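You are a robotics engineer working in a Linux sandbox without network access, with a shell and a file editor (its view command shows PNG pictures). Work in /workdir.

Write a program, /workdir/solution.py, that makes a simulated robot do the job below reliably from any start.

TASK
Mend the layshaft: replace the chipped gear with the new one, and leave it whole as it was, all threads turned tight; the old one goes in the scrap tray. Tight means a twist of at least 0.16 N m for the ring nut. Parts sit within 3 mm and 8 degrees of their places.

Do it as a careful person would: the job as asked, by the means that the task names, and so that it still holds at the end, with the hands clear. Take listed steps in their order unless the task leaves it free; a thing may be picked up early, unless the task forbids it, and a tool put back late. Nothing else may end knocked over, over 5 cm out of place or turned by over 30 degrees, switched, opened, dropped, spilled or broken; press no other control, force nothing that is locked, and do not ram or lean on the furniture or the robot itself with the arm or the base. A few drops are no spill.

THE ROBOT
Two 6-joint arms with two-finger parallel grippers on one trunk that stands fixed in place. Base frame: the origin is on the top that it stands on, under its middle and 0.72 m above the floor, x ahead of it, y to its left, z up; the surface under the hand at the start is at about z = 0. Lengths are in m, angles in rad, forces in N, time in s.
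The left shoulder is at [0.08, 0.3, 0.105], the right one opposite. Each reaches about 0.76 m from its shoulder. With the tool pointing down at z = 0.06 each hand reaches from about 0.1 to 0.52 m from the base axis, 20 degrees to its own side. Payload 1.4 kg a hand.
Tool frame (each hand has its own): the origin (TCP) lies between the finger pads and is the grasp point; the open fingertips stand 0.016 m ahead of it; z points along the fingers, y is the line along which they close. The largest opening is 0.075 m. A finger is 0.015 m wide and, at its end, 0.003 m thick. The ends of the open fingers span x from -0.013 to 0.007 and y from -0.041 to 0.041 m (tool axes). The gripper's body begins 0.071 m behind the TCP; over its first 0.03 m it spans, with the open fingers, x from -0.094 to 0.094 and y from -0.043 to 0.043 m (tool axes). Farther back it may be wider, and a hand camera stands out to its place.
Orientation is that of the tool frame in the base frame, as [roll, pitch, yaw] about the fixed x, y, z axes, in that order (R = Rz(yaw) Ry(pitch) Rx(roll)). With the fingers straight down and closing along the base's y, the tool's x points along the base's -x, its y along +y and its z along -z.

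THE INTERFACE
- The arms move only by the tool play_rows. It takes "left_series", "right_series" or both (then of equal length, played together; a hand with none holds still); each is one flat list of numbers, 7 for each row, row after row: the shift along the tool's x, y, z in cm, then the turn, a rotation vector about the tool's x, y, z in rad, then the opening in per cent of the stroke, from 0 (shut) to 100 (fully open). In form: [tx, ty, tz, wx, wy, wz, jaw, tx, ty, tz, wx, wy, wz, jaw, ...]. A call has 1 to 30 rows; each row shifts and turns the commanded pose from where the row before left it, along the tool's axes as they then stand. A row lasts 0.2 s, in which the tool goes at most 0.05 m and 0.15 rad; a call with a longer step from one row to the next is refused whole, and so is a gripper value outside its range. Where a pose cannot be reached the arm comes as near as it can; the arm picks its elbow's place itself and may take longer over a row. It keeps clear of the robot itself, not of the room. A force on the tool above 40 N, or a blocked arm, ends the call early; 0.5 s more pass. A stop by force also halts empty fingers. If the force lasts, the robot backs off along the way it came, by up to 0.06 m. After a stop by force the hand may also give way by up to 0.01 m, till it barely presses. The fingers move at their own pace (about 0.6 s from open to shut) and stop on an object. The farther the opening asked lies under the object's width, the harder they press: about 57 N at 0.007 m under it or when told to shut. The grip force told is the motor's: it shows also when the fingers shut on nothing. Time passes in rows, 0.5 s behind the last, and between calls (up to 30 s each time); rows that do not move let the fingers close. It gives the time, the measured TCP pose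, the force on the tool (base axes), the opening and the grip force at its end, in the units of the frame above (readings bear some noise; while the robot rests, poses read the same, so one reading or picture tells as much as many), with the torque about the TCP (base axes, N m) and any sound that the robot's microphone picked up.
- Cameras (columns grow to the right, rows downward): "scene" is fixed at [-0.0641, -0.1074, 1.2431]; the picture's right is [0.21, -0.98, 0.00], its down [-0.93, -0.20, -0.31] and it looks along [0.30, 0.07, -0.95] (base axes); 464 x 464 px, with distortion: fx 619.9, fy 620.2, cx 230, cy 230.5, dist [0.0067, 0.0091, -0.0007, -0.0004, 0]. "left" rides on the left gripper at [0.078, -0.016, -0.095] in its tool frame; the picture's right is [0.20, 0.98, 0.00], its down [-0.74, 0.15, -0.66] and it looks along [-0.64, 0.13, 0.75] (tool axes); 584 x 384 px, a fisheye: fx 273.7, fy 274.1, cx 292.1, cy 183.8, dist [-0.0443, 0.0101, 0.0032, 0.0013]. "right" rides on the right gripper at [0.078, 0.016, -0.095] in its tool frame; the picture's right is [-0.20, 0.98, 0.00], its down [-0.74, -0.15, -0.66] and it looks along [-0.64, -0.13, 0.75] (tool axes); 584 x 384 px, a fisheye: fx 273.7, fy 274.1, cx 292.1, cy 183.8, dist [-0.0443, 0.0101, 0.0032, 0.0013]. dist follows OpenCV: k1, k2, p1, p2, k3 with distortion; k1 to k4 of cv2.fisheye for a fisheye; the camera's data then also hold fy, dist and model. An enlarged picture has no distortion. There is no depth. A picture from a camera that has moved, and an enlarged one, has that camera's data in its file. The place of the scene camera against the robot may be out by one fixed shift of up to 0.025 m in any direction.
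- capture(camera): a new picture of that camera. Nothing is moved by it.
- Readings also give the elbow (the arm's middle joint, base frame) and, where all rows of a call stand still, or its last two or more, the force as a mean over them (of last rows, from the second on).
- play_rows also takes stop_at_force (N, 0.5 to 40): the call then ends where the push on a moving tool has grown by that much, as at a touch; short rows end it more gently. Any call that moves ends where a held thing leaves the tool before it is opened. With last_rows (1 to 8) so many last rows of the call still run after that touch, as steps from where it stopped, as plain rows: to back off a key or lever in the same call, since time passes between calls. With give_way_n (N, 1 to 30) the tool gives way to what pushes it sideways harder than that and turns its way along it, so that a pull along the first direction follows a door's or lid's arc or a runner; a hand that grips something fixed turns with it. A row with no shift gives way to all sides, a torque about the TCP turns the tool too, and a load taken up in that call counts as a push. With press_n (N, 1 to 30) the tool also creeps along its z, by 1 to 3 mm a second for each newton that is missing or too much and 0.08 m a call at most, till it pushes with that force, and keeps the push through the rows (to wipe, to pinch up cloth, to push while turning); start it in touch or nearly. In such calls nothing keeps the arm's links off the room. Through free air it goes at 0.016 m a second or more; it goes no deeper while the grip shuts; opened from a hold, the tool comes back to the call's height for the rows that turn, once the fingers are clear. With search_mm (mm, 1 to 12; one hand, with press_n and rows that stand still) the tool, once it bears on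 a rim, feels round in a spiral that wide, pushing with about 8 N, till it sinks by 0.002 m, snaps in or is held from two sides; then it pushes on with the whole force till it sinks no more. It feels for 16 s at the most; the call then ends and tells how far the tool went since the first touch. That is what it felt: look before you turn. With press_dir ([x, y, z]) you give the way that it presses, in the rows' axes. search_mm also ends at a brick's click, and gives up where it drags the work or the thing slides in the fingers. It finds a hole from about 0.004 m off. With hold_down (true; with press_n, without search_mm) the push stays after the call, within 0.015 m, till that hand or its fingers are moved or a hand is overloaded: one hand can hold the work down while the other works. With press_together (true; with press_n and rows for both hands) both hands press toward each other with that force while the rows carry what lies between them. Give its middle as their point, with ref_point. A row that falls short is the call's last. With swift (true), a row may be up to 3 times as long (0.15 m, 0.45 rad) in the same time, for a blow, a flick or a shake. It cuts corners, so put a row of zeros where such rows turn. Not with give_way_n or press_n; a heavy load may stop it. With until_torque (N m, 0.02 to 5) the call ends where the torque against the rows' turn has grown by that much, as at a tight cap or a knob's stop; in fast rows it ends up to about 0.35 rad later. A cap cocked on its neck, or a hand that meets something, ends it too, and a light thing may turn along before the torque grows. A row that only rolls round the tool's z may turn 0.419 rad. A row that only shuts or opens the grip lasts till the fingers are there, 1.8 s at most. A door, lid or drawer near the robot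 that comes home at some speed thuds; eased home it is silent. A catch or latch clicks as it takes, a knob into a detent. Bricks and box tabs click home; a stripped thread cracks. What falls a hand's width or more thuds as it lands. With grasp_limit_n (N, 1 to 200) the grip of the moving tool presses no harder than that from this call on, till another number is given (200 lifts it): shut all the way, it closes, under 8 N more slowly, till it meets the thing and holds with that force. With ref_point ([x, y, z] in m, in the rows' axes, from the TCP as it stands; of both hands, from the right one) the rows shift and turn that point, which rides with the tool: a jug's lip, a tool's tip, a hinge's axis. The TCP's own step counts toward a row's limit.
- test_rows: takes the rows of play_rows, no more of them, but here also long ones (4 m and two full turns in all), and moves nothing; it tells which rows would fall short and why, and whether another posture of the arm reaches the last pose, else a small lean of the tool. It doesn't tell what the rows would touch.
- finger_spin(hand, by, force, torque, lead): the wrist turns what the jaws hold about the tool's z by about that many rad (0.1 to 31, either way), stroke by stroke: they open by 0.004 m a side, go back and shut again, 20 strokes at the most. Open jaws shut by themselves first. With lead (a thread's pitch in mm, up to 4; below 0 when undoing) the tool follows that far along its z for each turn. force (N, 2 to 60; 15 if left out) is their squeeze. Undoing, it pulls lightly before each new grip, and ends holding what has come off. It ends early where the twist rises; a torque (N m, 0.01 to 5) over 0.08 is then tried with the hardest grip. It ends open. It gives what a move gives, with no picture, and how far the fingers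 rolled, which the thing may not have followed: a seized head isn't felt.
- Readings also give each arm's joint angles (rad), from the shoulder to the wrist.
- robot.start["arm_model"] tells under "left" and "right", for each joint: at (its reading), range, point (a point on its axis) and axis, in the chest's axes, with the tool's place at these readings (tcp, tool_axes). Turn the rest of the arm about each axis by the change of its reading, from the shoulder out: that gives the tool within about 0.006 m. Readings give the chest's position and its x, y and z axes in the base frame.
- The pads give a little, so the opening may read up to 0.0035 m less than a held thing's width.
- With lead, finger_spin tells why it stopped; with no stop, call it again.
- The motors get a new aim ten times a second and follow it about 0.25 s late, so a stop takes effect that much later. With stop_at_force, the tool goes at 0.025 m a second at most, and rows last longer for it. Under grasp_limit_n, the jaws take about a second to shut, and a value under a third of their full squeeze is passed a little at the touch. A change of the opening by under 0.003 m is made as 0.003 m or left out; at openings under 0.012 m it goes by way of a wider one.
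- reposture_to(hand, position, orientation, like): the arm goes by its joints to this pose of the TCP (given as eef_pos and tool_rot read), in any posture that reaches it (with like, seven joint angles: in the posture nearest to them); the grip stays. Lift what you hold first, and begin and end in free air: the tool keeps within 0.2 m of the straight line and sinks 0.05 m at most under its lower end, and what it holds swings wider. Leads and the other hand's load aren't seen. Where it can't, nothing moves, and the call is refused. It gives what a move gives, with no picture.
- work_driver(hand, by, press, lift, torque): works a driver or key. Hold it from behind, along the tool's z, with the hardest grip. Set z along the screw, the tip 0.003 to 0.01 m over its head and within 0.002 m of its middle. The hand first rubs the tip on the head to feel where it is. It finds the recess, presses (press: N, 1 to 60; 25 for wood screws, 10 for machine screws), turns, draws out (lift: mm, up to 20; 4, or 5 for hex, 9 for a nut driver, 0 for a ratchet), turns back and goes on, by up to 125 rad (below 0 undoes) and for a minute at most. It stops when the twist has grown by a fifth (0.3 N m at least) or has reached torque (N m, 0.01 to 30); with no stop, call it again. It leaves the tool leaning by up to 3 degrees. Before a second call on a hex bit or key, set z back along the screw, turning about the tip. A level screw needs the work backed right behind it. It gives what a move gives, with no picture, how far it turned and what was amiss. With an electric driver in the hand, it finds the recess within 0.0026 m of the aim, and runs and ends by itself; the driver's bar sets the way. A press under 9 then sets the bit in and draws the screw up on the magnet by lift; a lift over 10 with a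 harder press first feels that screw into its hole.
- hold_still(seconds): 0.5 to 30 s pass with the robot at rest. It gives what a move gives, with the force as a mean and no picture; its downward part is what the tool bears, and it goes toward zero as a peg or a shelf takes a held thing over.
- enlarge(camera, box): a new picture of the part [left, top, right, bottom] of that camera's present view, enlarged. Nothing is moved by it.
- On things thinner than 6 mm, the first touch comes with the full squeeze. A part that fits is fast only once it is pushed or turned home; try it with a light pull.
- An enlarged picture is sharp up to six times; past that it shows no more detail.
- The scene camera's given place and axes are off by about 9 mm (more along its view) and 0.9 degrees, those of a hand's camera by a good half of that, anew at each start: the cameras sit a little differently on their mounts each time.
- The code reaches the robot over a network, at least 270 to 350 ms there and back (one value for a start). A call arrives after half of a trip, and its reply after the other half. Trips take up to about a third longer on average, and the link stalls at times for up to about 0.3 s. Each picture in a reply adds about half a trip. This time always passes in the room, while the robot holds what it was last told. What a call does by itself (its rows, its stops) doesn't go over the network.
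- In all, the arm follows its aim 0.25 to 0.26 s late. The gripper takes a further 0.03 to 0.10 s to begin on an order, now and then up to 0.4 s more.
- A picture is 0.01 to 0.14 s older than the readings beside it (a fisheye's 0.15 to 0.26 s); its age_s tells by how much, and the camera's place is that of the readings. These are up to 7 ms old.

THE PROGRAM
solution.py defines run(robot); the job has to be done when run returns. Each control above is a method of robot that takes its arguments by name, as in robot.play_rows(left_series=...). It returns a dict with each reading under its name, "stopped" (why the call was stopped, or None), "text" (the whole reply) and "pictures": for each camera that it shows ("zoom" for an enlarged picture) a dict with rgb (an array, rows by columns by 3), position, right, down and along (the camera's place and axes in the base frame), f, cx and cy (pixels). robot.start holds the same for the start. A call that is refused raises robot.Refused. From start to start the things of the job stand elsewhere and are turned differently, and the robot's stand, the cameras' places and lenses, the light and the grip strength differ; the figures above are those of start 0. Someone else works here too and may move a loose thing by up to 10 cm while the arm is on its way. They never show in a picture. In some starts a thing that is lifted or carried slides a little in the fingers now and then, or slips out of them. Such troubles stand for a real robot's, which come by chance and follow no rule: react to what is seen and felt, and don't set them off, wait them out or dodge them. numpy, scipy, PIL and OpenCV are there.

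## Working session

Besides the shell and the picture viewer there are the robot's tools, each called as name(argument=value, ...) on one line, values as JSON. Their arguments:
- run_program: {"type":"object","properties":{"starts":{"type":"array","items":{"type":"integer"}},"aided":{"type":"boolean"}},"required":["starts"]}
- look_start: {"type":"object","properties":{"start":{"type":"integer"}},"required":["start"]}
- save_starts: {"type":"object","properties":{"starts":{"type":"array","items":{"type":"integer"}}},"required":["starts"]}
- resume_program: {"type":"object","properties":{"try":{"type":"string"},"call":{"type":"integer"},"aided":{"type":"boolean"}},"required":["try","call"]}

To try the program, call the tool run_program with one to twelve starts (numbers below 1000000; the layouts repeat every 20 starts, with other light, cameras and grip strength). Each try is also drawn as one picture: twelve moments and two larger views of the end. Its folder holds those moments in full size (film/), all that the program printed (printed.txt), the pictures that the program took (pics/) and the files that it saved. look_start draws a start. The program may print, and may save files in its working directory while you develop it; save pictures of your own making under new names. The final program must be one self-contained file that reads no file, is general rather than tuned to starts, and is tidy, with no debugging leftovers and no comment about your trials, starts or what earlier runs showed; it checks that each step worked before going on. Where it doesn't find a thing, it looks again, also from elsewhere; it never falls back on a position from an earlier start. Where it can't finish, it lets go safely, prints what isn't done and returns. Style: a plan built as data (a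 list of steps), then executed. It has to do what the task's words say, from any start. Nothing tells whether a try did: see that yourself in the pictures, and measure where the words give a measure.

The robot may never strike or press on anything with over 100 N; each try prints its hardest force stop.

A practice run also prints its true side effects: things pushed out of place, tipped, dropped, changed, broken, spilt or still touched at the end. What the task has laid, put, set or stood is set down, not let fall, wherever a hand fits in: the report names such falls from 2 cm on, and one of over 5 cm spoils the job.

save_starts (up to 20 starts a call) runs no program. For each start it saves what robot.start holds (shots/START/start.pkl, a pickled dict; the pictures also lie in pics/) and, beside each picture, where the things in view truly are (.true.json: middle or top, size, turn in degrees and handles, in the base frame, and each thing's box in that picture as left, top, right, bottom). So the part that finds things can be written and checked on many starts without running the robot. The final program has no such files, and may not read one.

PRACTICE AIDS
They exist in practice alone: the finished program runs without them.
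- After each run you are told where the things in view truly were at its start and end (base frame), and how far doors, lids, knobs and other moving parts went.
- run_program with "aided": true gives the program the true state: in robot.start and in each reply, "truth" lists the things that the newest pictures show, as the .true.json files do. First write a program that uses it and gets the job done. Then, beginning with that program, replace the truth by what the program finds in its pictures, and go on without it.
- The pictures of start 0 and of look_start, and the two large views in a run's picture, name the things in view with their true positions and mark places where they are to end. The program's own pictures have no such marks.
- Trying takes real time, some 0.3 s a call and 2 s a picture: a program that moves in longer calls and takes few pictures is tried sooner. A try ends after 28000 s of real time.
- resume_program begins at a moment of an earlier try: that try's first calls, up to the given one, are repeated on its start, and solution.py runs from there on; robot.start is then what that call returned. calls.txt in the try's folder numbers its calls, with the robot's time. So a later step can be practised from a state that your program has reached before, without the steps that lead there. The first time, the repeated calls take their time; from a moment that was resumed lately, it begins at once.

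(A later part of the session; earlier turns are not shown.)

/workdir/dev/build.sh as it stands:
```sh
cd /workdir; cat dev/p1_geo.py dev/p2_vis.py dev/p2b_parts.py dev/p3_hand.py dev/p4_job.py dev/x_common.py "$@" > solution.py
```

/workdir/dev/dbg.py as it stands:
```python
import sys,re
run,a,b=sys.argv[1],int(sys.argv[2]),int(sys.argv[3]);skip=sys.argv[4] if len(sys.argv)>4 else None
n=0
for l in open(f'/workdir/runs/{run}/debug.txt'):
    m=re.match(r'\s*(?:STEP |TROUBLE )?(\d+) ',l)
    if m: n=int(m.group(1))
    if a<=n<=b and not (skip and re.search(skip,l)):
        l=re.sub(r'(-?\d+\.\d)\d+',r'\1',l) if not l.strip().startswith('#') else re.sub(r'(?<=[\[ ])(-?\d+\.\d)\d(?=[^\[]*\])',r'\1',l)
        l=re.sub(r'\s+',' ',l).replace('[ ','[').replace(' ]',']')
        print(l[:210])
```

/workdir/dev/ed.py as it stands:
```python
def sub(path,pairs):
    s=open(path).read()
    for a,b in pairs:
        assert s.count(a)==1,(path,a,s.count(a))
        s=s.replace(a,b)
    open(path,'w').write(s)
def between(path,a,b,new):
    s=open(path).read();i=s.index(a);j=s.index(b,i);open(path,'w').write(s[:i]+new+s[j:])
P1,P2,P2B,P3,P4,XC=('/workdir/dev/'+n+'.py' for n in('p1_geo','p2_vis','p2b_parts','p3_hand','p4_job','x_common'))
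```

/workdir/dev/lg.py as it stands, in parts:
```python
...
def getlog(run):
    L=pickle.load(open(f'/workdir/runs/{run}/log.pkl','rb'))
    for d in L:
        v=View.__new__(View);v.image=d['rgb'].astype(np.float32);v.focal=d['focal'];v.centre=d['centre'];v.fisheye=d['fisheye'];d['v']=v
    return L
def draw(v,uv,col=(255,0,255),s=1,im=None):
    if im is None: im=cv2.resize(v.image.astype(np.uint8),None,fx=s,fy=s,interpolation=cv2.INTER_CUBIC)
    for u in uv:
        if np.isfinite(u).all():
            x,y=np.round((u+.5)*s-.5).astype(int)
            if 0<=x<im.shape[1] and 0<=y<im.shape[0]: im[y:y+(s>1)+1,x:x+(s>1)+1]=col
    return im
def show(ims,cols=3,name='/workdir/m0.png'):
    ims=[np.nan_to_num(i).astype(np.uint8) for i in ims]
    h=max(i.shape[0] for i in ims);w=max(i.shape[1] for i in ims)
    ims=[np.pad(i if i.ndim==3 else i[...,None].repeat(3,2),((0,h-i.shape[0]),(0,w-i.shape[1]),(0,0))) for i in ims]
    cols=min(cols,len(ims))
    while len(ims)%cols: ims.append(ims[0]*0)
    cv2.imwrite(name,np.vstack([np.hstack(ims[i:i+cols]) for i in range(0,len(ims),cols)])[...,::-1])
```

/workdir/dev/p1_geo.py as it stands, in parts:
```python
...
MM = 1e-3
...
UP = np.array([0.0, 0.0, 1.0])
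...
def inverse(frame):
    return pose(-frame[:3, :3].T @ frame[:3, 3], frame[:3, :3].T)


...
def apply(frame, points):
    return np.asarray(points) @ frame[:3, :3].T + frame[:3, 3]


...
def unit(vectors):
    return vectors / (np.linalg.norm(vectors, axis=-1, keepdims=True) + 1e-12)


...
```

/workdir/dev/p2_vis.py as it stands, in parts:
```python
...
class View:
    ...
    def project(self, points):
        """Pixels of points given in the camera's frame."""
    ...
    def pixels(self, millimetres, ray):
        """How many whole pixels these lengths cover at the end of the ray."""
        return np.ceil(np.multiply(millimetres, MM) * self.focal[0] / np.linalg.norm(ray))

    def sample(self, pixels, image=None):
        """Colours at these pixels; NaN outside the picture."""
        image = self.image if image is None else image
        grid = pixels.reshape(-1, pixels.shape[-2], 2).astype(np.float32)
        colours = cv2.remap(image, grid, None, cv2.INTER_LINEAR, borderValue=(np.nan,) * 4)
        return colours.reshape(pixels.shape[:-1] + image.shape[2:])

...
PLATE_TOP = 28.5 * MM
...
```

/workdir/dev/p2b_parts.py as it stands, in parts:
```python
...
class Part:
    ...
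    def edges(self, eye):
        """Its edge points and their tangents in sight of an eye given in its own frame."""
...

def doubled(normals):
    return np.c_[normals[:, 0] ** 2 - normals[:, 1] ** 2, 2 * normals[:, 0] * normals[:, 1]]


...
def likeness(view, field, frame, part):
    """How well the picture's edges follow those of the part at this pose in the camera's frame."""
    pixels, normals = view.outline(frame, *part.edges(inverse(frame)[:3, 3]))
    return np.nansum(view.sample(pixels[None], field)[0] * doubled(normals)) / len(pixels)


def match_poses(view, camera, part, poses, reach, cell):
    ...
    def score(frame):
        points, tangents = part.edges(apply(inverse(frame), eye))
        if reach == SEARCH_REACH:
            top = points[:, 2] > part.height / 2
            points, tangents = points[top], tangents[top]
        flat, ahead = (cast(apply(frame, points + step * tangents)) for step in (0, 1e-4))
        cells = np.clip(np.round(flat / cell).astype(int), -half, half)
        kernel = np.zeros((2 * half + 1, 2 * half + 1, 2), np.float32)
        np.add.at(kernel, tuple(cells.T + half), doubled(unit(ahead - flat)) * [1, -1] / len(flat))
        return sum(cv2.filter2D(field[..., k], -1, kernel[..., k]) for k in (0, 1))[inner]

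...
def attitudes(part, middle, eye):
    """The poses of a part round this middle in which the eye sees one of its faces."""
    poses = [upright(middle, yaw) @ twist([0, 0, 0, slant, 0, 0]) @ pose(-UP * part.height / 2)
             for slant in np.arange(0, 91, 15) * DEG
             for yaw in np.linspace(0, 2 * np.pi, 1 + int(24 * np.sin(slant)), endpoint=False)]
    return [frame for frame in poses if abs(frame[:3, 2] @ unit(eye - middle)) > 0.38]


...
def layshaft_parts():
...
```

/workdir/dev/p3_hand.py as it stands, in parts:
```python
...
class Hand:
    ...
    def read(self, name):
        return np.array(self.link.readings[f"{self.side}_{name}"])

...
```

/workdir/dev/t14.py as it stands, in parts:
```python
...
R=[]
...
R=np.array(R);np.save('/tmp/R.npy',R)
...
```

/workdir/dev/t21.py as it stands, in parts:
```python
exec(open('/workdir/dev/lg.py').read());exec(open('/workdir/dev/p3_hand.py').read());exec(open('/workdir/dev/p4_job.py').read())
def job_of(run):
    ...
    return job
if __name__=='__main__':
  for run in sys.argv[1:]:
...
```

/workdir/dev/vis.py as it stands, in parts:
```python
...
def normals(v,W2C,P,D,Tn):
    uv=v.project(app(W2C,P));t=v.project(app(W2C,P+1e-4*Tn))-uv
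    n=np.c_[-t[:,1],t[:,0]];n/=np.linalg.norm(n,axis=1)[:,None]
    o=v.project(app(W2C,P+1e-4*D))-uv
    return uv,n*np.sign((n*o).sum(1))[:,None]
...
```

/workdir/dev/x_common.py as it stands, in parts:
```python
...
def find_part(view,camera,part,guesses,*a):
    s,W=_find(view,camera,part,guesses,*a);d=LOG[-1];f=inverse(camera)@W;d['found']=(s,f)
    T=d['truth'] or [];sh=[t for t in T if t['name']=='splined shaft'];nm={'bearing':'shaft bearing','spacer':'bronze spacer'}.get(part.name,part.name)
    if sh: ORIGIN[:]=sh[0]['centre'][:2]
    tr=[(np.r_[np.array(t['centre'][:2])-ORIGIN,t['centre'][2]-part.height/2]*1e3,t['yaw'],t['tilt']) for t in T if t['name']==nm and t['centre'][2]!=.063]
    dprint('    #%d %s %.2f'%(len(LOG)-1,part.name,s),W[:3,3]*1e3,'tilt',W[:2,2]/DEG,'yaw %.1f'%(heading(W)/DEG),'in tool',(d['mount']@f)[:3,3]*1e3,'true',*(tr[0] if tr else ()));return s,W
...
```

```bash
cd /workdir; python3 dev/dbg.py 021_start9 152 345 'let_go|set_jaw|plate' | sed 's/lag.*w / w /; s/in tool [^]]*]//' | cut -c1-120 | grep -v "nut 0.[012]" | head -120
```

```text
STEP 152 unscrew ring nut cpu 1 t 330.1 
 153 search_shaft/travel l p [1.1 -1.3 138.6] yaw -44 ln 6 q4 1.4  w 75.0 0.2 
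 158 lookouts/travel l p [-28.1 27.1 140.1] yaw -44 ln 4 q4 1.4  w 75.0 0.0 
 #10 ring nut 0.33 [-51.8 71.1 25.2] tilt [-11.8 -38.1] yaw -21.1  true [29. 150. 22.5] 21.0 90 
 #11 ring nut 0.30 [-51.8 71.4 23.7] tilt [-11.1 -39.1] yaw -21.2  true [29. 150. 22.5] 21.0 90 
 169 lookouts/travel l p [27.5 25. 140.5] yaw -38 ln 6 q4 1.5  w 75.0 0.1 
 #20 ring nut 0.31 [28.3 155.2 20.6] tilt [10.6 -9.6] yaw 51.4  true [29. 150. 22.5] 21.0 90 
 #21 ring nut 0.32 [29.4 155.8 18.4] tilt [9.2 -8.9] yaw 51.4  true [29. 150. 22.5] 21.0 90 
 #22 ring nut 0.34 [152.9 64.2 26.7] tilt [12.6 2.4] yaw 102.9  true [29. 150. 22.5] 21.0 90 
 #23 ring nut 0.35 [164.3 63.6 16.2] tilt [11.0 -0.5] yaw 102.8  true [29. 150. 22.5] 21.0 90 
 180 lookouts/travel l p [-93.4 31.9 138.5] yaw -53 ln 4 q4 1.4  w 75.0 0.1 
 191 park/travel l p [78.2 245.3 117.7] yaw -0 ln 2 q4 1.4  w 75.0 0.0 
 192 lookouts/travel r p [24.6 -159.6 139.5] yaw 32 ln 4 q4 1.4  w 75.0 0.2 
 #40 ring nut 0.45 [40.1 -215.4 28.5] tilt [28.5 -49.7] yaw -150.7  true [29. 150. 22.5] 21.0 90 
 #41 ring nut 0.52 [48.8 -218.8 16.4] tilt [27.7 -50.1] yaw 29.7  true [29. 150. 22.5] 21.0 90 
 201 fetch/travel r p [53.3 -227.2 45.3] yaw -58 ln 1 q4 1.1  w 75.0 0.0 
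TROUBLE 202 the ring nut is not where it should be 
STEP 205 unscrew ring nut cpu 18 t 391.0 
 206 lookouts/travel r p [11.7 -235.2 139.2] yaw 22 ln 4 q4 1.4  w 75.0 0.1 
 #52 ring nut 0.30 [128.2 -185.3 42.3] tilt [57.1 -2.2] yaw 88.0  true [29. 150. 22.5] 21.0 90 
 217 lookouts/travel r p [20.8 -287.7 139.5] yaw 12 ln 4 q4 1.4  w 75.0 0.0 
 #57 ring nut 0.42 [-48.6 -89.4 30.0] tilt [2.3 54.7] yaw 179.9  true [29. 150. 22.5] 21.0 90 
 #58 ring nut 0.44 [-48.5 -90.4 31.1] tilt [1.3 54.8] yaw 179.9  true [29. 150. 22.5] 21.0 90 
 224 fetch/travel r p [-49.8 -85.3 65.6] yaw 89 ln 14 q4 1.0  w 75.0 0.1 
 #59 ring nut 0.38 [-42.8 -83.9 35.6] tilt [2.1 54.3] yaw 179.7  true [29. 150. 22.5] 21.0 90 
TROUBLE 225 the ring nut is not where it should be 
STEP 228 unscrew ring nut cpu 24 t 419.0 
 229 lookouts/travel r p [-73.8 -119.6 140.4] yaw 50 ln 4 q4 1.4  w 75.0 0.0 
 #64 ring nut 0.30 [-72.2 -69.0 30.0] tilt [40.1 -1.4] yaw 84.7  true [29. 150. 22.5] 21.0 90 
 #65 ring nut 0.33 [-77.9 -76.6 47.2] tilt [40.6 -0.7] yaw 84.7  true [29. 150. 22.5] 21.0 90 
 240 lookouts/travel r p [-99.1 -169.6 140.0] yaw 46 ln 4 q4 1.4  w 75.0 0.1 
 #74 ring nut 0.36 [-57.1 -67.0 33.6] tilt [-56.9 -4.7] yaw 94.2  true [29. 150. 22.5] 21.0 90 
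 #75 ring nut 0.38 [-51.9 -58.8 23.4] tilt [-56.8 -6.0] yaw 94.2  true [29. 150. 22.5] 21.0 90 
 251 park/travel r p [75.6 -347.5 115.6] yaw -0 ln 2 q4 1.4  w 75.0 0.2 
 252 lookouts/travel l p [-95.9 29.2 139.5] yaw -53 ln 4 q4 1.4  w 75.0 0.0 
 263 park/travel l p [79.6 246.2 118.6] yaw -0 ln 2 q4 1.4  w 75.0 0.0 
 264 lookouts/travel r p [28.2 -160.4 141.0] yaw 32 ln 4 q4 1.5  w 75.0 0.0 
 275 park/travel r p [73.7 -347.8 112.6] yaw -1 ln 2 q4 1.4  w 75.0 0.0 
 276 lookouts/travel l p [27.8 23.0 140.4] yaw -38 ln 6 q4 1.5  w 75.0 0.1 
 #107 ring nut 0.32 [31.9 157.3 15.4] tilt [-0.1 -12.0] yaw -0.0  true [29. 150. 22.5] 21.0 90 
 #108 ring nut 0.33 [155.8 62.1 23.8] tilt [12.5 2.6] yaw 102.9  true [29. 150. 22.5] 21.0 90 
 #109 ring nut 0.34 [165.9 61.5 13.7] tilt [12.8 2.5] yaw 102.9  true [29. 150. 22.5] 21.0 90 
 287 park/travel l p [78.7 247.0 116.6] yaw 0 ln 2 q4 1.4  w 75.0 0.0 
 288 lookouts/travel r p [-94.1 -290.6 141.9] yaw 59 ln 4 q4 1.4  w 75.0 0.1 
 299 lookouts/travel r p [18.7 -286.1 138.9] yaw 12 ln 4 q4 1.4  w 75.0 0.1 
 #124 ring nut 0.40 [-48.9 -83.8 23.9] tilt [1.9 55.0] yaw 179.9  true [29. 150. 22.5] 21.0 90 
 #125 ring nut 0.42 [-48.5 -73.3 12.9] tilt [2.2 55.3] yaw -179.9  true [29. 150. 22.5] 21.0 90 
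 306 fetch/travel r p [-50.2 -68.8 43.8] yaw 91 ln 22 q4 0.8  w 75.0 0.1 
 #126 ring nut 0.33 [-49.9 -62.8 13.0] tilt [1.4 55.1] yaw -180.0  true [29. 150. 22.5] 21.0 90 
TROUBLE 307 the ring nut is not where it should be 
STEP 310 unscrew ring nut cpu 47 t 513.2 
 311 lookouts/travel r p [-74.9 -103.9 139.4] yaw 52 ln 4 q4 1.4  w 75.0 0.0 
 #131 ring nut 0.52 [25.1 154.4 26.2] tilt [21.6 -53.0] yaw 25.5  true [29. 150. 22.5] 21.0 90 
 #132 ring nut 0.50 [25.7 155.2 25.7] tilt [21.0 -53.3] yaw 163.1  true [29. 150. 22.5] 21.0 90 
 318 park/travel r p [76.1 -348.9 114.3] yaw -1 ln 2 q4 1.4  w 75.0 0.1 
 319 fetch/travel l p [29.2 149.0 55.2] yaw -68 ln 0 q4 1.1  w 75.0 0.1 
 #133 ring nut 0.70 [28.8 154.8 26.0] tilt [20.1 -53.6] yaw -160.0  true [29. 150. 22.5] 21.0 90 
 321 fetch/descend l p [31.6 148.8 38.3] yaw -69 ln 0 q4 1.1  w 42.0 0.0 
 322 descend/feel l p [31.2 148.3 20.5] yaw -69 ln 0 q4 1.0  w 42.0 0.0 
 323 fetch/settle l p [30.8 149.8 21.9] yaw -68 ln 0 q4 1.0  w 42.0 0.1 
 325 locate/fetch l p [31.4 148.8 46.9] yaw -69 ln 0 q4 1.1  w 26.7 35.7 
 #134 ring nut 0.66 [29.4 154.5 50.7] tilt [20.6 -53.4] yaw 137.8  true [30. 151. 46.5] 21.0 90 
 327 set_down/travel l p [14.0 168.2 59.8] yaw -16 ln 36 q4 0.5  w 26.7 35.7 
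 #135 ring nut 0.67 [6.2 170.6 59.7] tilt [44.2 -13.9] yaw 73.6  true [8. 170. 60.5] 93.0 125 
 329 set_down/settle l p [16.4 167.9 58.0] yaw -16 ln 35 q4 0.5  w 26.7 35.8 
 330 set_down/settle l p [18.5 167.4 60.3] yaw -16 ln 36 q4 0.4  w 26.7 35.9 
 331 set_down/feel l p [27.7 166.4 20.6] yaw -15 ln 38 q4 0.2  w 26.7 35.4 
 333 set_down/release l p [23.1 167.5 44.9] yaw -15 ln 37 q4 0.3  w 37.7 0.1 
TROUBLE 335 the ring nut is not where it should be 
STEP 338 unscrew ring nut cpu 50 t 557.0 
 339 lookouts/travel l p [-19.5 180.8 140.9] yaw -16 ln 4 q4 1.4  w 74.6 0.1 
 #138 ring nut 0.64 [13.3 172.9 10.2] tilt [0.9 -0.5] yaw -0.0  true [13. 171. 14.5] 107.0 180 
STEP 341 park cpu 51 t 559.3 
 342 park/travel l p [80.7 245.3 116.1] yaw -1 ln 2 q4 1.4  w 74.6 0.0 
END 342 
```

```bash
cd /workdir; cat > dev/t22.py <<'E'
exec(open('/workdir/dev/lg.py').read())
P=layshaft_parts()
def crop(d,size=220):
    v=d['v'];s,f=d['found'];part=P[d['part']];im=draw(v,v.project(apply(f,part.edges(inverse(f)[:3,3])[0])))
    x,y=v.project(apply(f,UP*part.height/2)).astype(int);r=int(v.focal[0]*part.diameter*.9/f[2,3])
    im=np.pad(im,((2*r,2*r),(2*r,2*r),(0,0)))[y+r:y+3*r,x+r:x+3*r];im=cv2.resize(im,(size,size),interpolation=cv2.INTER_AREA)
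    im=(255*(im/255.)**.7).astype(np.uint8);cv2.putText(im,'%.2f'%s,(3,14),0,.5,(255,255,0));return im
if __name__=='__main__':
    L=getlog(sys.argv[1]);show([crop(L[int(i)]) for i in sys.argv[2:]],6)
E
python3 dev/t22.py 021_start9 41 58 59 125 75 23 21 107 132 133 134 135
```

```text
(no output)
```

View /workdir/m0.png

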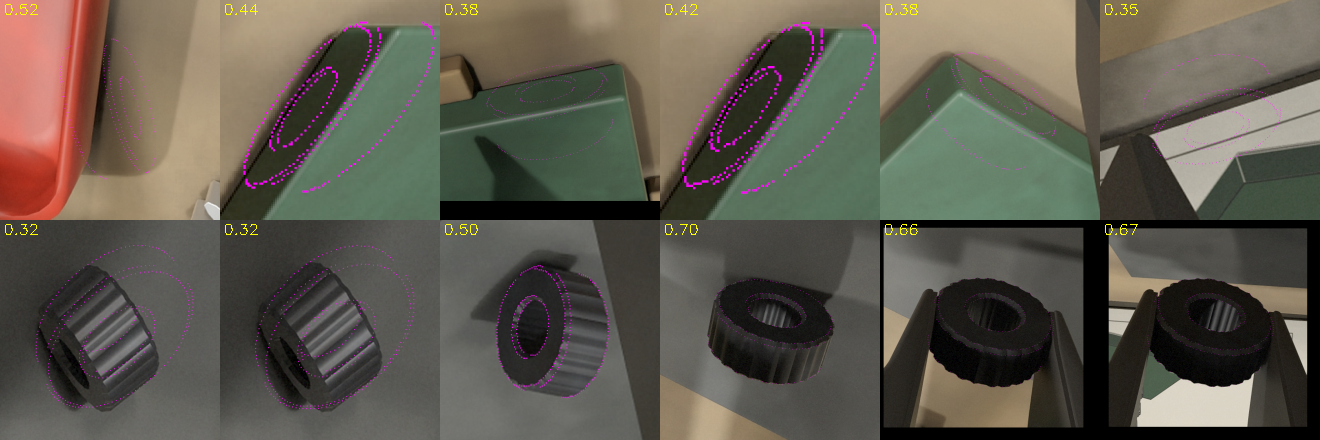

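```bash
cd /workdir; python3 - <<'E'
exec(open('/workdir/dev/ed.py').read())
sub(P2B,[('''def doubled(normals):
    return np.c_[normals[:, 0] ** 2 - normals[:, 1] ** 2, 2 * normals[:, 0] * normals[:, 1]]
''','''def weights(directions):
    """Weights for the edge field along an outline; edges that all run one way sum to nothing."""
    doubled = np.c_[directions[:, 0] ** 2 - directions[:, 1] ** 2, 2 * directions.prod(1)]
    doubled -= doubled.mean(0)
    return doubled / (doubled ** 2).sum()
'''),
("view.sample(pixels[None], field)[0] * doubled(normals)) / len(pixels)","view.sample(pixels[None], field)[0] * weights(normals))"),
("doubled(unit(ahead - flat)) * [1, -1] / len(flat))","weights(unit(ahead - flat)) * [1, -1])")])
E
cat > dev/t23.py <<'E'
exec(open('/workdir/dev/t22.py').read().split("if __name__")[0])
import warnings;warnings.simplefilter('ignore')
L=getlog(sys.argv[1]);R=[];ims=[]
for d in L:
    sh=[t for t in d['truth'] or [] if t['name']=='splined shaft']
    if sh: O=np.array(sh[0]['centre'][:2]);break
for i,d in enumerate(L):
    if d['tag']!='examine_lump': continue
    part=P[d['part']];v=d['v'];cam=d['cam'];s0,f0=d['found']
    ray=np.r_[(np.array(v.image.shape[1::-1])/2-v.centre)/v.focal,1];ray=cam[:3,:3]@ray;mid=cam[:3,3]+ray*(PLATE_TOP-cam[2,3])/ray[2]
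    s,W=find_part(v,cam,part,attitudes(part,mid,cam[:3,3]),18*MM,part.diameter/55)
    t=[np.r_[np.array(t['centre'][:2])-O,t['centre'][2]] for t in d['truth'] if t['name']=='ring nut']
    e=np.linalg.norm(apply(W,UP*.0055)-t[0])*1e3 if t else 999
    d['found']=(s,inverse(cam)@W);R.append((s,s0,e,i,crop(d)))
R.sort(key=lambda r:-r[0])
print([('%.2f'%r[0],'%.2f'%r[1],int(r[2]),r[3]) for r in R[:14]]);show([r[4] for r in R[:12]],6)
E
python3 dev/t23.py 021_start9
```

```text
[('0.54', '0.52', 2, 131), ('0.33', '0.33', 116, 10), ('0.31', '0.24', 376, 116), ('0.31', '0.25', 7, 86), ('0.31', '0.31', 4, 20), ('0.30', '0.33', 177, 108), ('0.30', '0.29', 4, 30), ('0.29', '0.36', 234, 74), ('0.28', '0.29', 2, 106), ('0.28', '0.25', 8, 8), ('0.27', '0.30', 229, 64), ('0.26', '0.25', 361, 51), ('0.26', '0.23', 213, 88), ('0.25', '0.28', 342, 12)]
```

View /workdir/m0.png

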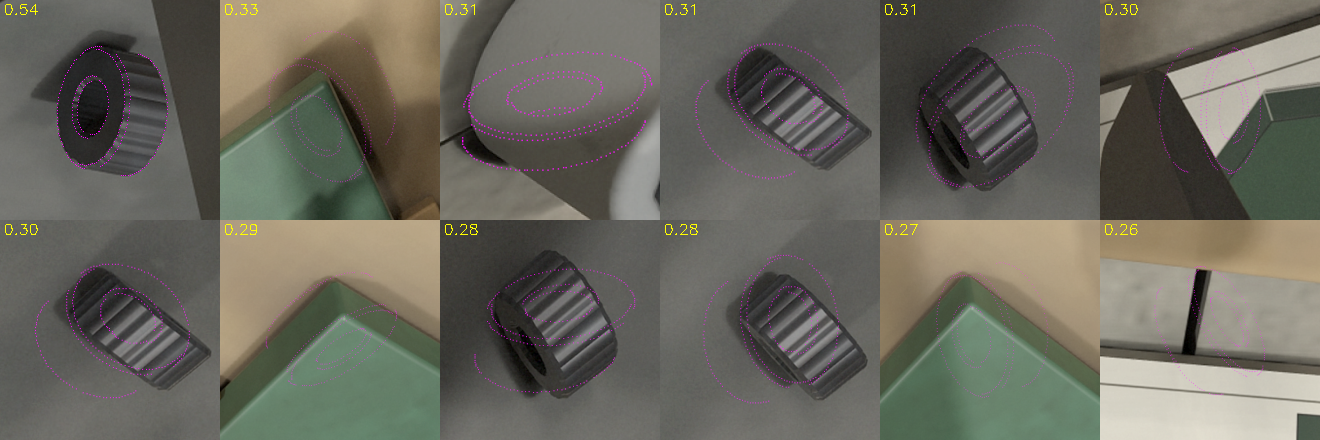

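```bash
cd /workdir; python3 dev/dbg.py 021_start9 325 335 | cut -c1-200; sed -n '/^17[4-9]/p' runs/021_start9/calls.txt | cut -c1-200 | head -3
```

```text
 325 locate/fetch l p [31.4 148.8 46.9] yaw -69 ln 0 q4 1.1 lag [-0.4 0.3 1.0 0.0 0.0 0.1] F [0.3 0.1 -3.] Mz -0.0 w 26.7 35.7 
 #134 ring nut 0.66 [29.4 154.5 50.7] tilt [20.6 -53.4] yaw 137.8 in tool [6.0 0.2 12.1] true [30. 151. 46.5] 21.0 90 
 327 set_down/travel l p [14.0 168.2 59.8] yaw -16 ln 36 q4 0.5 lag [2.6 -0.4 -2.1 -0.1 -0.3 0.0] F [1.6 0.1 2.4] Mz -0.0 w 26.7 35.7 
 #135 ring nut 0.67 [6.2 170.6 59.7] tilt [44.2 -13.9] yaw 73.6 in tool [6.6 0.1 11.2] true [8. 170. 60.5] 93.0 125 
 329 set_down/settle l p [16.4 167.9 58.0] yaw -16 ln 35 q4 0.5 lag [1.2 -0.2 1.7 -0.2 -0.5 -0.0] F [-2.8 -0.1 -1.1] Mz 0.0 w 26.7 35.8 
 330 set_down/settle l p [18.5 167.4 60.3] yaw -16 ln 36 q4 0.4 lag [-0.7 0.0 -0.3 0.3 0.3 -0.0] F [3.1 -2.2 1.7] Mz 0.0 w 26.7 35.9 
 331 set_down/feel l p [27.7 166.4 20.6] yaw -15 ln 38 q4 0.2 lag [-9.4 1.0 -6.8 0.7 2.1 -0.3] F [-0.9 -1.6 6.1] Mz 0.0 w 26.7 35.4 
 332 set_down/release/set_jaw l p [22.5 167.7 15.4] yaw -15 ln 37 q4 0.2 lag [-4.5 -0.0 -1.8 0.3 0.9 -0.3] F [-0.7 0.5 1.4] Mz -0.0 w 37.7 0.0 
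 333 set_down/release l p [23.1 167.5 44.9] yaw -15 ln 37 q4 0.3 lag [-5.0 0.0 -1.3 0.4 1.2 -0.3] F [-0.3 0.3 -2.4] Mz -0.0 w 37.7 0.1 
 334 set_down/release/set_jaw l p [22.5 166.4 45.8] yaw -16 ln 37 q4 0.3 lag [-4.4 1.0 -2.2 0.3 1.1 -0.1] F [-2.3 0.7 -1.7] Mz -0.0 w 74.6 0.0 
 #136 ring nut 0.27 [16.3 168.0 19.1] tilt [42.9 -12.6] yaw 73.8 in tool [21.2 0.1 33.4] true [13. 171. 14.5] 107.0 180 
TROUBLE 335 the ring nut is not where it should be 
STEP 335 let_go cpu 50 t 551.4 
174 351.5 s enlarge
175 352.6 s enlarge
176 353.4 s enlarge
```

```bash
cd /workdir; sh dev/build.sh
```

```text
(no output)
```

run_program(starts=[4,10,7,11,12,14,16,17,18,21], aided=true)

```text
start 4: the program ran to its end; ended at 1040 s after 535 calls; force stops 0; side effects: none; picture: runs/022_start4/film.png
truly, at the start (base frame, m): large gear middle [0.32, 0.05, 0.052], turned -90.0 degrees; new gear middle [0.372, -0.099, 0.018], turned -61.0 degrees; small gear middle [0.32, 0.05, 0.096], turned -90.0 degrees; bronze spacer middle [0.32, 0.05, 0.063], turned -90.0 degrees; shaft bearing middle [0.32, 0.05, 0.108], turned -90.0 degrees; ring nut middle [0.32, 0.05, 0.119], turned -90.0 degrees; chipped gear middle [0.32, 0.05, 0.074], turned -90.0 degrees; scrap tray top [0.34, -0.24, 0.016], turned -90.0 degrees; scrap tray middle [0.34, -0.24, 0.026], turned -90.0 degrees; gearbox board middle [0.325, 0.05, 0.01], turned -90.0 degrees; splined shaft middle [0.32, 0.05, 0.069], turned -90.0 degrees; mudguard middle [0.503, -0.598, 0.069], turned -90.0 degrees; leaflet middle [0.584, 0.012, 0.133], turned -90.0 degrees; old engine middle [0.336, -0.706, 0.132], turned -90.0 degrees
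truly, at the end (base frame, m): large gear middle [0.32, 0.05, 0.052], turned -90.0 degrees; new gear middle [0.32, 0.051, 0.074], turned -30.0 degrees; small gear middle [0.32, 0.051, 0.096], turned -90.0 degrees; bronze spacer middle [0.32, 0.05, 0.085], turned -91.0 degrees; shaft bearing middle [0.32, 0.05, 0.108], turned -72.0 degrees; ring nut middle [0.32, 0.05, 0.119], turned -35.0 degrees; chipped gear middle [0.343, -0.246, 0.022], turned -133.0 degrees; scrap tray top [0.34, -0.24, 0.016], turned -90.0 degrees; scrap tray middle [0.34, -0.24, 0.026], turned -90.0 degrees; gearbox board middle [0.325, 0.05, 0.01], turned -90.0 degrees; splined shaft middle [0.32, 0.05, 0.069], turned -90.0 degrees; mudguard middle [0.503, -0.598, 0.069], turned -90.0 degrees; leaflet middle [0.584, 0.012, 0.133], turned -90.0 degrees; old engine middle [0.336, -0.706, 0.132], turned -90.0 degrees; polish pot middle [0.656, -0.645, 0.015], turned -90.0 degrees
181 set_aside small gear : the small gear slipped out of the fingers
328 mount small gear : the small gear slipped out of the fingers
386 screw_on ring nut : the ring nut is not where it should be
calls 535 pics 151 cpu 67

start 10: the program ran to its end; ended at 921 s after 464 calls; force stops 0; side effects: none; picture: runs/022_start10/film.png
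truly, at the start (base frame, m): large gear middle [0.32, 0.05, 0.052], turned -90.0 degrees; new gear middle [0.425, -0.099, 0.018], turned 23.0 degrees; small gear middle [0.32, 0.05, 0.096], turned -90.0 degrees; bronze spacer middle [0.32, 0.05, 0.063], turned -90.0 degrees; bronze spacer middle [0.32, 0.05, 0.085], turned -90.0 degrees; shaft bearing middle [0.32, 0.05, 0.108], turned -90.0 degrees; ring nut middle [0.32, 0.05, 0.119], turned -90.0 degrees; chipped gear middle [0.32, 0.05, 0.074], turned -90.0 degrees; scrap tray top [0.34, -0.24, 0.016], turned -90.0 degrees; scrap tray middle [0.34, -0.24, 0.026], turned -90.0 degrees; gearbox board middle [0.325, 0.05, 0.01], turned -90.0 degrees; splined shaft middle [0.32, 0.05, 0.069], turned -90.0 degrees; mudguard middle [0.503, -0.598, 0.069], turned -90.0 degrees; leaflet middle [0.613, -0.04, 0.133], turned -96.0 degrees; old engine middle [0.336, -0.706, 0.132], turned -90.0 degrees; polish pot middle [0.656, -0.645, 0.015], turned -90.0 degrees
truly, at the end (base frame, m): large gear middle [0.32, 0.05, 0.052], turned -90.0 degrees; new gear middle [0.32, 0.05, 0.074], turned 30.0 degrees; small gear middle [0.32, 0.05, 0.096], turned -150.0 degrees; bronze spacer middle [0.32, 0.05, 0.063], turned -90.0 degrees; bronze spacer middle [0.32, 0.051, 0.085], turned -89.0 degrees; shaft bearing middle [0.32, 0.05, 0.108], turned -89.0 degrees; ring nut middle [0.32, 0.05, 0.119], turned -53.0 degrees; chipped gear middle [0.342, -0.242, 0.022], turned -132.0 degrees; scrap tray top [0.341, -0.242, 0.016], turned -90.0 degrees; scrap tray middle [0.341, -0.242, 0.026], turned -90.0 degrees; gearbox board middle [0.325, 0.05, 0.01], turned -90.0 degrees; splined shaft middle [0.32, 0.05, 0.069], turned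 -90.0 degrees; mudguard middle [0.503, -0.598, 0.069], turned -90.0 degrees; leaflet middle [0.613, -0.04, 0.133], turned -96.0 degrees; old engine middle [0.336, -0.706, 0.132], turned -90.0 degrees; polish pot middle [0.656, -0.645, 0.015], turned -90.0 degrees
calls 464 pics 126 cpu 56

start 7: the program ran to its end; ended at 931 s after 452 calls; force stops 0; side effects: none; picture: runs/022_start7/film.png
truly, at the start (base frame, m): large gear middle [0.32, 0.05, 0.052], turned -90.0 degrees; new gear middle [0.435, 0.023, 0.018], turned -17.0 degrees; small gear middle [0.32, 0.05, 0.096], turned -90.0 degrees; bronze spacer middle [0.32, 0.05, 0.063], turned -90.0 degrees; bronze spacer middle [0.32, 0.05, 0.085], turned -90.0 degrees; shaft bearing middle [0.32, 0.05, 0.108], turned -90.0 degrees; ring nut middle [0.32, 0.05, 0.119], turned -90.0 degrees; chipped gear middle [0.32, 0.05, 0.074], turned -90.0 degrees; scrap tray top [0.388, -0.193, 0.016], turned 103.0 degrees; scrap tray middle [0.388, -0.193, 0.026], turned 103.0 degrees; gearbox board middle [0.325, 0.05, 0.01], turned -90.0 degrees; splined shaft middle [0.32, 0.05, 0.069], turned -90.0 degrees; leaflet middle [0.613, 0.117, 0.133], turned -86.0 degrees; mudguard middle [0.503, -0.598, 0.069], turned -90.0 degrees; old engine middle [0.336, -0.706, 0.132], turned -90.0 degrees
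truly, at the end (base frame, m): large gear middle [0.32, 0.05, 0.052], turned -90.0 degrees; new gear middle [0.32, 0.05, 0.074], turned 30.0 degrees; small gear middle [0.32, 0.051, 0.096], turned -90.0 degrees; bronze spacer middle [0.32, 0.05, 0.063], turned -90.0 degrees; bronze spacer middle [0.32, 0.05, 0.085], turned -90.0 degrees; shaft bearing middle [0.32, 0.05, 0.108], turned -91.0 degrees; ring nut middle [0.32, 0.05, 0.119], turned -50.0 degrees; chipped gear middle [0.387, -0.196, 0.022], turned -125.0 degrees; scrap tray top [0.388, -0.193, 0.016], turned 103.0 degrees; scrap tray middle [0.388, -0.193, 0.026], turned 103.0 degrees; gearbox board middle [0.325, 0.05, 0.01], turned -90.0 degrees; splined shaft middle [0.32, 0.05, 0.069], turned -90.0 degrees; leaflet middle [0.613, 0.117, 0.133], turned -86.0 degrees; mudguard middle [0.503, -0.598, 0.069], turned -90.0 degrees; old engine middle [0.336, -0.706, 0.132], turned -90.0 degrees
solution.py:453: RuntimeWarning: Mean of empty slice.
  doubled -= doubled.mean(0)
  ret = um.true_divide(
233 mount new gear : the new gear is not where it should be
calls 452 pics 122 cpu 66

start 11: the program ran to its end; ended at 1015 s after 500 calls; force stops 0; side effects: none; picture: runs/022_start11/film.png
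truly, at the start (base frame, m): large gear middle [0.32, 0.05, 0.052], turned -90.0 degrees; new gear middle [0.402, -0.072, 0.018], turned -86.0 degrees; small gear middle [0.32, 0.05, 0.096], turned -90.0 degrees; shaft bearing middle [0.32, 0.05, 0.108], turned -90.0 degrees; ring nut middle [0.32, 0.05, 0.119], turned -90.0 degrees; chipped gear middle [0.32, 0.05, 0.074], turned -90.0 degrees; scrap tray top [0.34, -0.24, 0.016], turned -90.0 degrees; scrap tray middle [0.34, -0.24, 0.026], turned -90.0 degrees; gearbox board middle [0.325, 0.05, 0.01], turned -90.0 degrees; splined shaft middle [0.32, 0.05, 0.069], turned -90.0 degrees; leaflet middle [0.59, 0.068, 0.133], turned -88.0 degrees; mudguard middle [0.503, -0.598, 0.069], turned -90.0 degrees; old engine middle [0.336, -0.706, 0.132], turned -90.0 degrees; polish pot middle [0.656, -0.645, 0.015], turned -90.0 degrees
truly, at the end (base frame, m): large gear middle [0.32, 0.05, 0.052], turned -90.0 degrees; new gear middle [0.32, 0.05, 0.074], turned -90.0 degrees; small gear middle [0.32, 0.05, 0.096], turned -90.0 degrees; bronze spacer middle [0.32, 0.05, 0.085], turned -90.0 degrees; shaft bearing middle [0.32, 0.05, 0.108], turned -87.0 degrees; ring nut middle [0.32, 0.05, 0.119], turned 64.0 degrees; chipped gear middle [0.341, -0.247, 0.022], turned -133.0 degrees; scrap tray top [0.341, -0.243, 0.016], turned -90.0 degrees; scrap tray middle [0.341, -0.243, 0.026], turned -90.0 degrees; gearbox board middle [0.325, 0.05, 0.01], turned -90.0 degrees; splined shaft middle [0.32, 0.05, 0.069], turned -90.0 degrees; leaflet middle [0.59, 0.068, 0.133], turned -88.0 degrees; mudguard middle [0.503, -0.598, 0.069], turned -90.0 degrees; old engine middle [0.336, -0.706, 0.132], turned -90.0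 degrees; polish pot middle [0.656, -0.645, 0.015], turned -90.0 degrees
286 mount small gear : the small gear slipped out of the fingers
359 screw_on ring nut : the ring nut is not where it should be
calls 500 pics 138 cpu 65

start 12: the program ran to its end; ended at 1017 s after 494 calls; force stops 0; side effects: none; picture: runs/022_start12/film.png
truly, at the start (base frame, m): large gear middle [0.32, 0.05, 0.052], turned -90.0 degrees; new gear middle [0.391, -0.071, 0.018], turned 58.0 degrees; small gear middle [0.32, 0.05, 0.096], turned -90.0 degrees; bronze spacer middle [0.32, 0.05, 0.063], turned -90.0 degrees; bronze spacer middle [0.32, 0.05, 0.085], turned -90.0 degrees; shaft bearing middle [0.32, 0.05, 0.108], turned -90.0 degrees; ring nut middle [0.32, 0.05, 0.119], turned -90.0 degrees; chipped gear middle [0.32, 0.05, 0.074], turned -90.0 degrees; scrap tray top [0.34, -0.24, 0.016], turned -90.0 degrees; scrap tray middle [0.34, -0.24, 0.026], turned -90.0 degrees; leaflet middle [0.586, 0.122, 0.133], turned -90.0 degrees; gearbox board middle [0.325, 0.05, 0.01], turned -90.0 degrees; splined shaft middle [0.32, 0.05, 0.069], turned -90.0 degrees; mudguard middle [0.503, -0.598, 0.069], turned -90.0 degrees; old engine middle [0.336, -0.706, 0.132], turned -90.0 degrees
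truly, at the end (base frame, m): large gear middle [0.32, 0.05, 0.052], turned -90.0 degrees; new gear middle [0.32, 0.05, 0.074], turned 30.0 degrees; small gear middle [0.32, 0.05, 0.096], turned -90.0 degrees; bronze spacer middle [0.32, 0.05, 0.063], turned -90.0 degrees; bronze spacer middle [0.32, 0.05, 0.085], turned -90.0 degrees; shaft bearing middle [0.319, 0.05, 0.108], turned -91.0 degrees; ring nut middle [0.32, 0.05, 0.119], turned -52.0 degrees; chipped gear middle [0.342, -0.242, 0.022], turned -131.0 degrees; scrap tray top [0.34, -0.24, 0.016], turned -90.0 degrees; scrap tray middle [0.34, -0.24, 0.026], turned -90.0 degrees; leaflet middle [0.586, 0.122, 0.133], turned -90.0 degrees; gearbox board middle [0.325, 0.05, 0.01], turned -90.0 degrees; splined shaft middle [0.32, 0.05, 0.069], turned -90.0 degrees; mudguard middle [0.503, -0.598, 0.069], turned -90.0 degrees; old engine middle [0.336, -0.706, 0.132], turned -90.0 degrees
solution.py:453: RuntimeWarning: Mean of empty slice.
  doubled -= doubled.mean(0)
  ret = um.true_divide(
296 mount small gear : the small gear is not seen in the fingers
297 lay_by : the small gear slipped out of the fingers
calls 494 pics 132 cpu 77

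start 14: the program ran to its end; ended at 173 s after 129 calls; force stops 0; side effects: none; picture: runs/022_start14/film.png
truly, at the start (base frame, m): large gear middle [0.32, 0.05, 0.052], turned -90.0 degrees; new gear middle [0.319, -0.067, 0.018], turned 175.0 degrees; small gear middle [0.32, 0.05, 0.096], turned -90.0 degrees; shaft bearing middle [0.32, 0.05, 0.108], turned -90.0 degrees; ring nut middle [0.32, 0.05, 0.119], turned -90.0 degrees; chipped gear middle [0.32, 0.05, 0.074], turned -90.0 degrees; scrap tray top [0.34, -0.24, 0.016], turned -90.0 degrees; scrap tray middle [0.34, -0.24, 0.026], turned -90.0 degrees; gearbox board middle [0.325, 0.05, 0.01], turned -90.0 degrees; splined shaft middle [0.32, 0.05, 0.069], turned -90.0 degrees; mudguard middle [0.503, -0.598, 0.069], turned -90.0 degrees; leaflet middle [0.607, 0.006, 0.133], turned -91.0 degrees; old engine middle [0.336, -0.706, 0.132], turned -90.0 degrees
truly, at the end (base frame, m): large gear middle [0.32, 0.05, 0.052], turned -90.0 degrees; new gear middle [0.319, -0.067, 0.018], turned 175.0 degrees; small gear middle [0.32, 0.05, 0.096], turned -90.0 degrees; shaft bearing middle [0.32, 0.05, 0.108], turned -90.0 degrees; ring nut middle [0.32, 0.05, 0.119], turned -90.0 degrees; chipped gear middle [0.32, 0.05, 0.074], turned -90.0 degrees; scrap tray top [0.34, -0.24, 0.016], turned -90.0 degrees; scrap tray middle [0.34, -0.24, 0.026], turned -90.0 degrees; gearbox board middle [0.325, 0.05, 0.01], turned -90.0 degrees; splined shaft middle [0.32, 0.05, 0.069], turned -90.0 degrees; mudguard middle [0.503, -0.598, 0.069], turned -90.0 degrees; leaflet middle [0.607, 0.006, 0.133], turned -91.0 degrees; old engine middle [0.336, -0.706, 0.132], turned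 -90.0 degrees
13 survey right : the shaft's plate is not in sight
29 survey right : the shaft's plate is not in sight
45 survey right : the shaft's plate is not in sight
61 survey right : the shaft's plate is not in sight
77 survey right : the shaft's plate is not in sight
93 survey right : the shaft's plate is not in sight
109 survey right : the shaft's plate is not in sight
125 survey right : the shaft's plate is not in sight
Not done: survey right; survey left; unscrew ring nut; set_aside bearing; set_aside small gear; set_aside spacer; scrap chipped gear; mount new gear; mount spacer; mount small gear; mount bearing; screw_on ring nut
calls 129 pics 48 cpu 8

start 16: the program ran to its end; ended at 942 s after 485 calls; force stops 0; side effects: none; picture: runs/022_start16/film.png
truly, at the start (base frame, m): large gear middle [0.32, 0.05, 0.052], turned -90.0 degrees; new gear middle [0.41, -0.073, 0.018], turned 57.0 degrees; small gear middle [0.32, 0.05, 0.096], turned -90.0 degrees; shaft bearing middle [0.32, 0.05, 0.108], turned -90.0 degrees; ring nut middle [0.32, 0.05, 0.119], turned -90.0 degrees; chipped gear middle [0.32, 0.05, 0.074], turned -90.0 degrees; scrap tray top [0.34, -0.24, 0.016], turned -90.0 degrees; scrap tray middle [0.34, -0.24, 0.026], turned -90.0 degrees; gearbox board middle [0.325, 0.05, 0.01], turned -90.0 degrees; splined shaft middle [0.32, 0.05, 0.069], turned -90.0 degrees; leaflet middle [0.58, 0.05, 0.133], turned -90.0 degrees; mudguard middle [0.503, -0.598, 0.069], turned -90.0 degrees; old engine middle [0.336, -0.706, 0.132], turned -90.0 degrees; polish pot middle [0.656, -0.645, 0.015], turned -90.0 degrees
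truly, at the end (base frame, m): large gear middle [0.32, 0.05, 0.052], turned -90.0 degrees; new gear middle [0.32, 0.05, 0.074], turned 90.0 degrees; small gear middle [0.32, 0.05, 0.096], turned -90.0 degrees; bronze spacer middle [0.32, 0.051, 0.085], turned -90.0 degrees; shaft bearing middle [0.32, 0.05, 0.108], turned -91.0 degrees; ring nut middle [0.32, 0.05, 0.119], turned -62.0 degrees; chipped gear middle [0.341, -0.244, 0.022], turned -130.0 degrees; scrap tray top [0.34, -0.24, 0.016], turned -90.0 degrees; scrap tray middle [0.34, -0.24, 0.026], turned -90.0 degrees; gearbox board middle [0.325, 0.05, 0.01], turned -90.0 degrees; splined shaft middle [0.32, 0.05, 0.069], turned -90.0 degrees; leaflet middle [0.58, 0.05, 0.133], turned -90.0 degrees; mudguard middle [0.503, -0.598, 0.069], turned -90.0 degrees; old engine middle [0.336, -0.706, 0.132], turned -90.0 degrees; polish pot middle [0.656, -0.645, 0.015], turned -90.0 degrees
calls 485 pics 126 cpu 57

start 17: the program ran to its end; ended at 930 s after 472 calls; force stops 0; side effects: none; picture: runs/022_start17/film.png
truly, at the start (base frame, m): large gear middle [0.32, 0.05, 0.052], turned -90.0 degrees; new gear middle [0.419, -0.1, 0.018], turned -116.0 degrees; small gear middle [0.32, 0.05, 0.096], turned -90.0 degrees; bronze spacer middle [0.32, 0.05, 0.063], turned -90.0 degrees; shaft bearing middle [0.32, 0.05, 0.108], turned -90.0 degrees; ring nut middle [0.32, 0.05, 0.119], turned -90.0 degrees; chipped gear middle [0.32, 0.05, 0.074], turned -90.0 degrees; scrap tray top [0.34, -0.24, 0.016], turned -90.0 degrees; scrap tray middle [0.34, -0.24, 0.026], turned -90.0 degrees; gearbox board middle [0.325, 0.05, 0.01], turned -90.0 degrees; splined shaft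 middle [0.32, 0.05, 0.069], turned -90.0 degrees; leaflet middle [0.601, 0.073, 0.133], turned -93.0 degrees; mudguard middle [0.503, -0.598, 0.069], turned -90.0 degrees; old engine middle [0.336, -0.706, 0.132], turned -90.0 degrees
truly, at the end (base frame, m): large gear middle [0.32, 0.05, 0.052], turned -90.0 degrees; new gear middle [0.32, 0.05, 0.074], turned -90.0 degrees; small gear middle [0.32, 0.05, 0.096], turned -150.0 degrees; bronze spacer middle [0.321, 0.05, 0.085], turned -71.0 degrees; shaft bearing middle [0.32, 0.05, 0.108], turned -90.0 degrees; ring nut middle [0.32, 0.05, 0.119], turned -62.0 degrees; chipped gear middle [0.357, -0.257, 0.022], turned -136.0 degrees; scrap tray top [0.341, -0.242, 0.016], turned -90.0 degrees; scrap tray middle [0.341, -0.242, 0.026], turned -90.0 degrees; gearbox board middle [0.325, 0.05, 0.01], turned -90.0 degrees; splined shaft middle [0.32, 0.05, 0.069], turned -90.0 degrees; leaflet middle [0.601, 0.073, 0.133], turned -93.0 degrees; mudguard middle [0.503, -0.598, 0.069], turned -90.0 degrees; old engine middle [0.336, -0.706, 0.132], turned -90.0 degrees
calls 472 pics 133 cpu 57

start 18: the program ran to its end; ended at 944 s after 473 calls; force stops 0; side effects: none; picture: runs/022_start18/film.png
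truly, at the start (base frame, m): large gear middle [0.32, 0.05, 0.052], turned -90.0 degrees; new gear middle [0.322, -0.097, 0.018], turned 17.0 degrees; small gear middle [0.32, 0.05, 0.096], turned -90.0 degrees; bronze spacer middle [0.32, 0.05, 0.063], turned -90.0 degrees; shaft bearing middle [0.32, 0.05, 0.108], turned -90.0 degrees; ring nut middle [0.32, 0.05, 0.119], turned -90.0 degrees; chipped gear middle [0.32, 0.05, 0.074], turned -90.0 degrees; scrap tray top [0.34, -0.24, 0.016], turned -90.0 degrees; scrap tray middle [0.34, -0.24, 0.026], turned -90.0 degrees; gearbox board middle [0.325, 0.05, 0.01], turned -90.0 degrees; splined shaft middle [0.32, 0.05, 0.069], turned -90.0 degrees; leaflet middle [0.587, 0.068, 0.133], turned -90.0 degrees; mudguard middle [0.503, -0.598, 0.069], turned -90.0 degrees; old engine middle [0.336, -0.706, 0.132], turned -90.0 degrees
truly, at the end (base frame, m): large gear middle [0.32, 0.05, 0.052], turned -90.0 degrees; new gear middle [0.32, 0.05, 0.074], turned 30.0 degrees; small gear middle [0.32, 0.05, 0.096], turned -90.0 degrees; bronze spacer middle [0.32, 0.051, 0.085], turned -90.0 degrees; shaft bearing middle [0.32, 0.05, 0.108], turned -90.0 degrees; ring nut middle [0.32, 0.05, 0.119], turned -49.0 degrees; chipped gear middle [0.352, -0.251, 0.022], turned -134.0 degrees; scrap tray top [0.34, -0.24, 0.016], turned -90.0 degrees; scrap tray middle [0.34, -0.24, 0.026], turned -90.0 degrees; gearbox board middle [0.325, 0.05, 0.01], turned -90.0 degrees; splined shaft middle [0.32, 0.05, 0.069], turned -90.0 degrees; leaflet middle [0.587, 0.068, 0.133], turned -90.0 degrees; mudguard middle [0.503, -0.598, 0.069], turned -90.0 degrees; old engine middle [0.336, -0.706, 0.132], turned -90.0 degrees
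calls 473 pics 127 cpu 55

start 21: the program ran to its end; ended at 942 s after 459 calls; force stops 0; side effects: none; picture: runs/022_start21/film.png
truly, at the start (base frame, m): large gear middle [0.32, -0.05, 0.052], turned -90.0 degrees; new gear middle [0.413, -0.199, 0.018], turned 161.0 degrees; small gear middle [0.32, -0.05, 0.096], turned -90.0 degrees; bronze spacer middle [0.32, -0.05, 0.063], turned -90.0 degrees; shaft bearing middle [0.32, -0.05, 0.108], turned -90.0 degrees; ring nut middle [0.32, -0.05, 0.119], turned -90.0 degrees; chipped gear middle [0.32, -0.05, 0.074], turned -90.0 degrees; scrap tray top [0.249, -0.203, 0.016], turned -88.0 degrees; scrap tray middle [0.249, -0.203, 0.026], turned -88.0 degrees; leaflet middle [0.601, -0.133, 0.133], turned -91.0 degrees; splined shaft middle [0.32, -0.05, 0.069], turned -90.0 degrees; gearbox board middle [0.325, -0.05, 0.01], turned -90.0 degrees; mudguard middle [0.503, -0.698, 0.069], turned -90.0 degrees
truly, at the end (base frame, m): large gear middle [0.32, -0.05, 0.052], turned -90.0 degrees; new gear middle [0.32, -0.05, 0.074], turned -150.0 degrees; small gear middle [0.32, -0.05, 0.096], turned -90.0 degrees; bronze spacer middle [0.32, -0.05, 0.063], turned -90.0 degrees; bronze spacer middle [0.321, -0.05, 0.085], turned -99.0 degrees; shaft bearing middle [0.32, -0.05, 0.108], turned -89.0 degrees; ring nut middle [0.32, -0.05, 0.119], turned -30.0 degrees; chipped gear middle [0.25, -0.205, 0.022], turned -72.0 degrees; scrap tray top [0.249, -0.203, 0.016], turned -88.0 degrees; scrap tray middle [0.249, -0.203, 0.026], turned -88.0 degrees; leaflet middle [0.601, -0.133, 0.133], turned -91.0 degrees; splined shaft middle [0.32, -0.05, 0.069], turned -90.0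 degrees; gearbox board middle [0.325, -0.05, 0.01], turned -90.0 degrees; mudguard middle [0.503, -0.698, 0.069], turned -90.0 degrees
calls 459 pics 122 cpu 57
```

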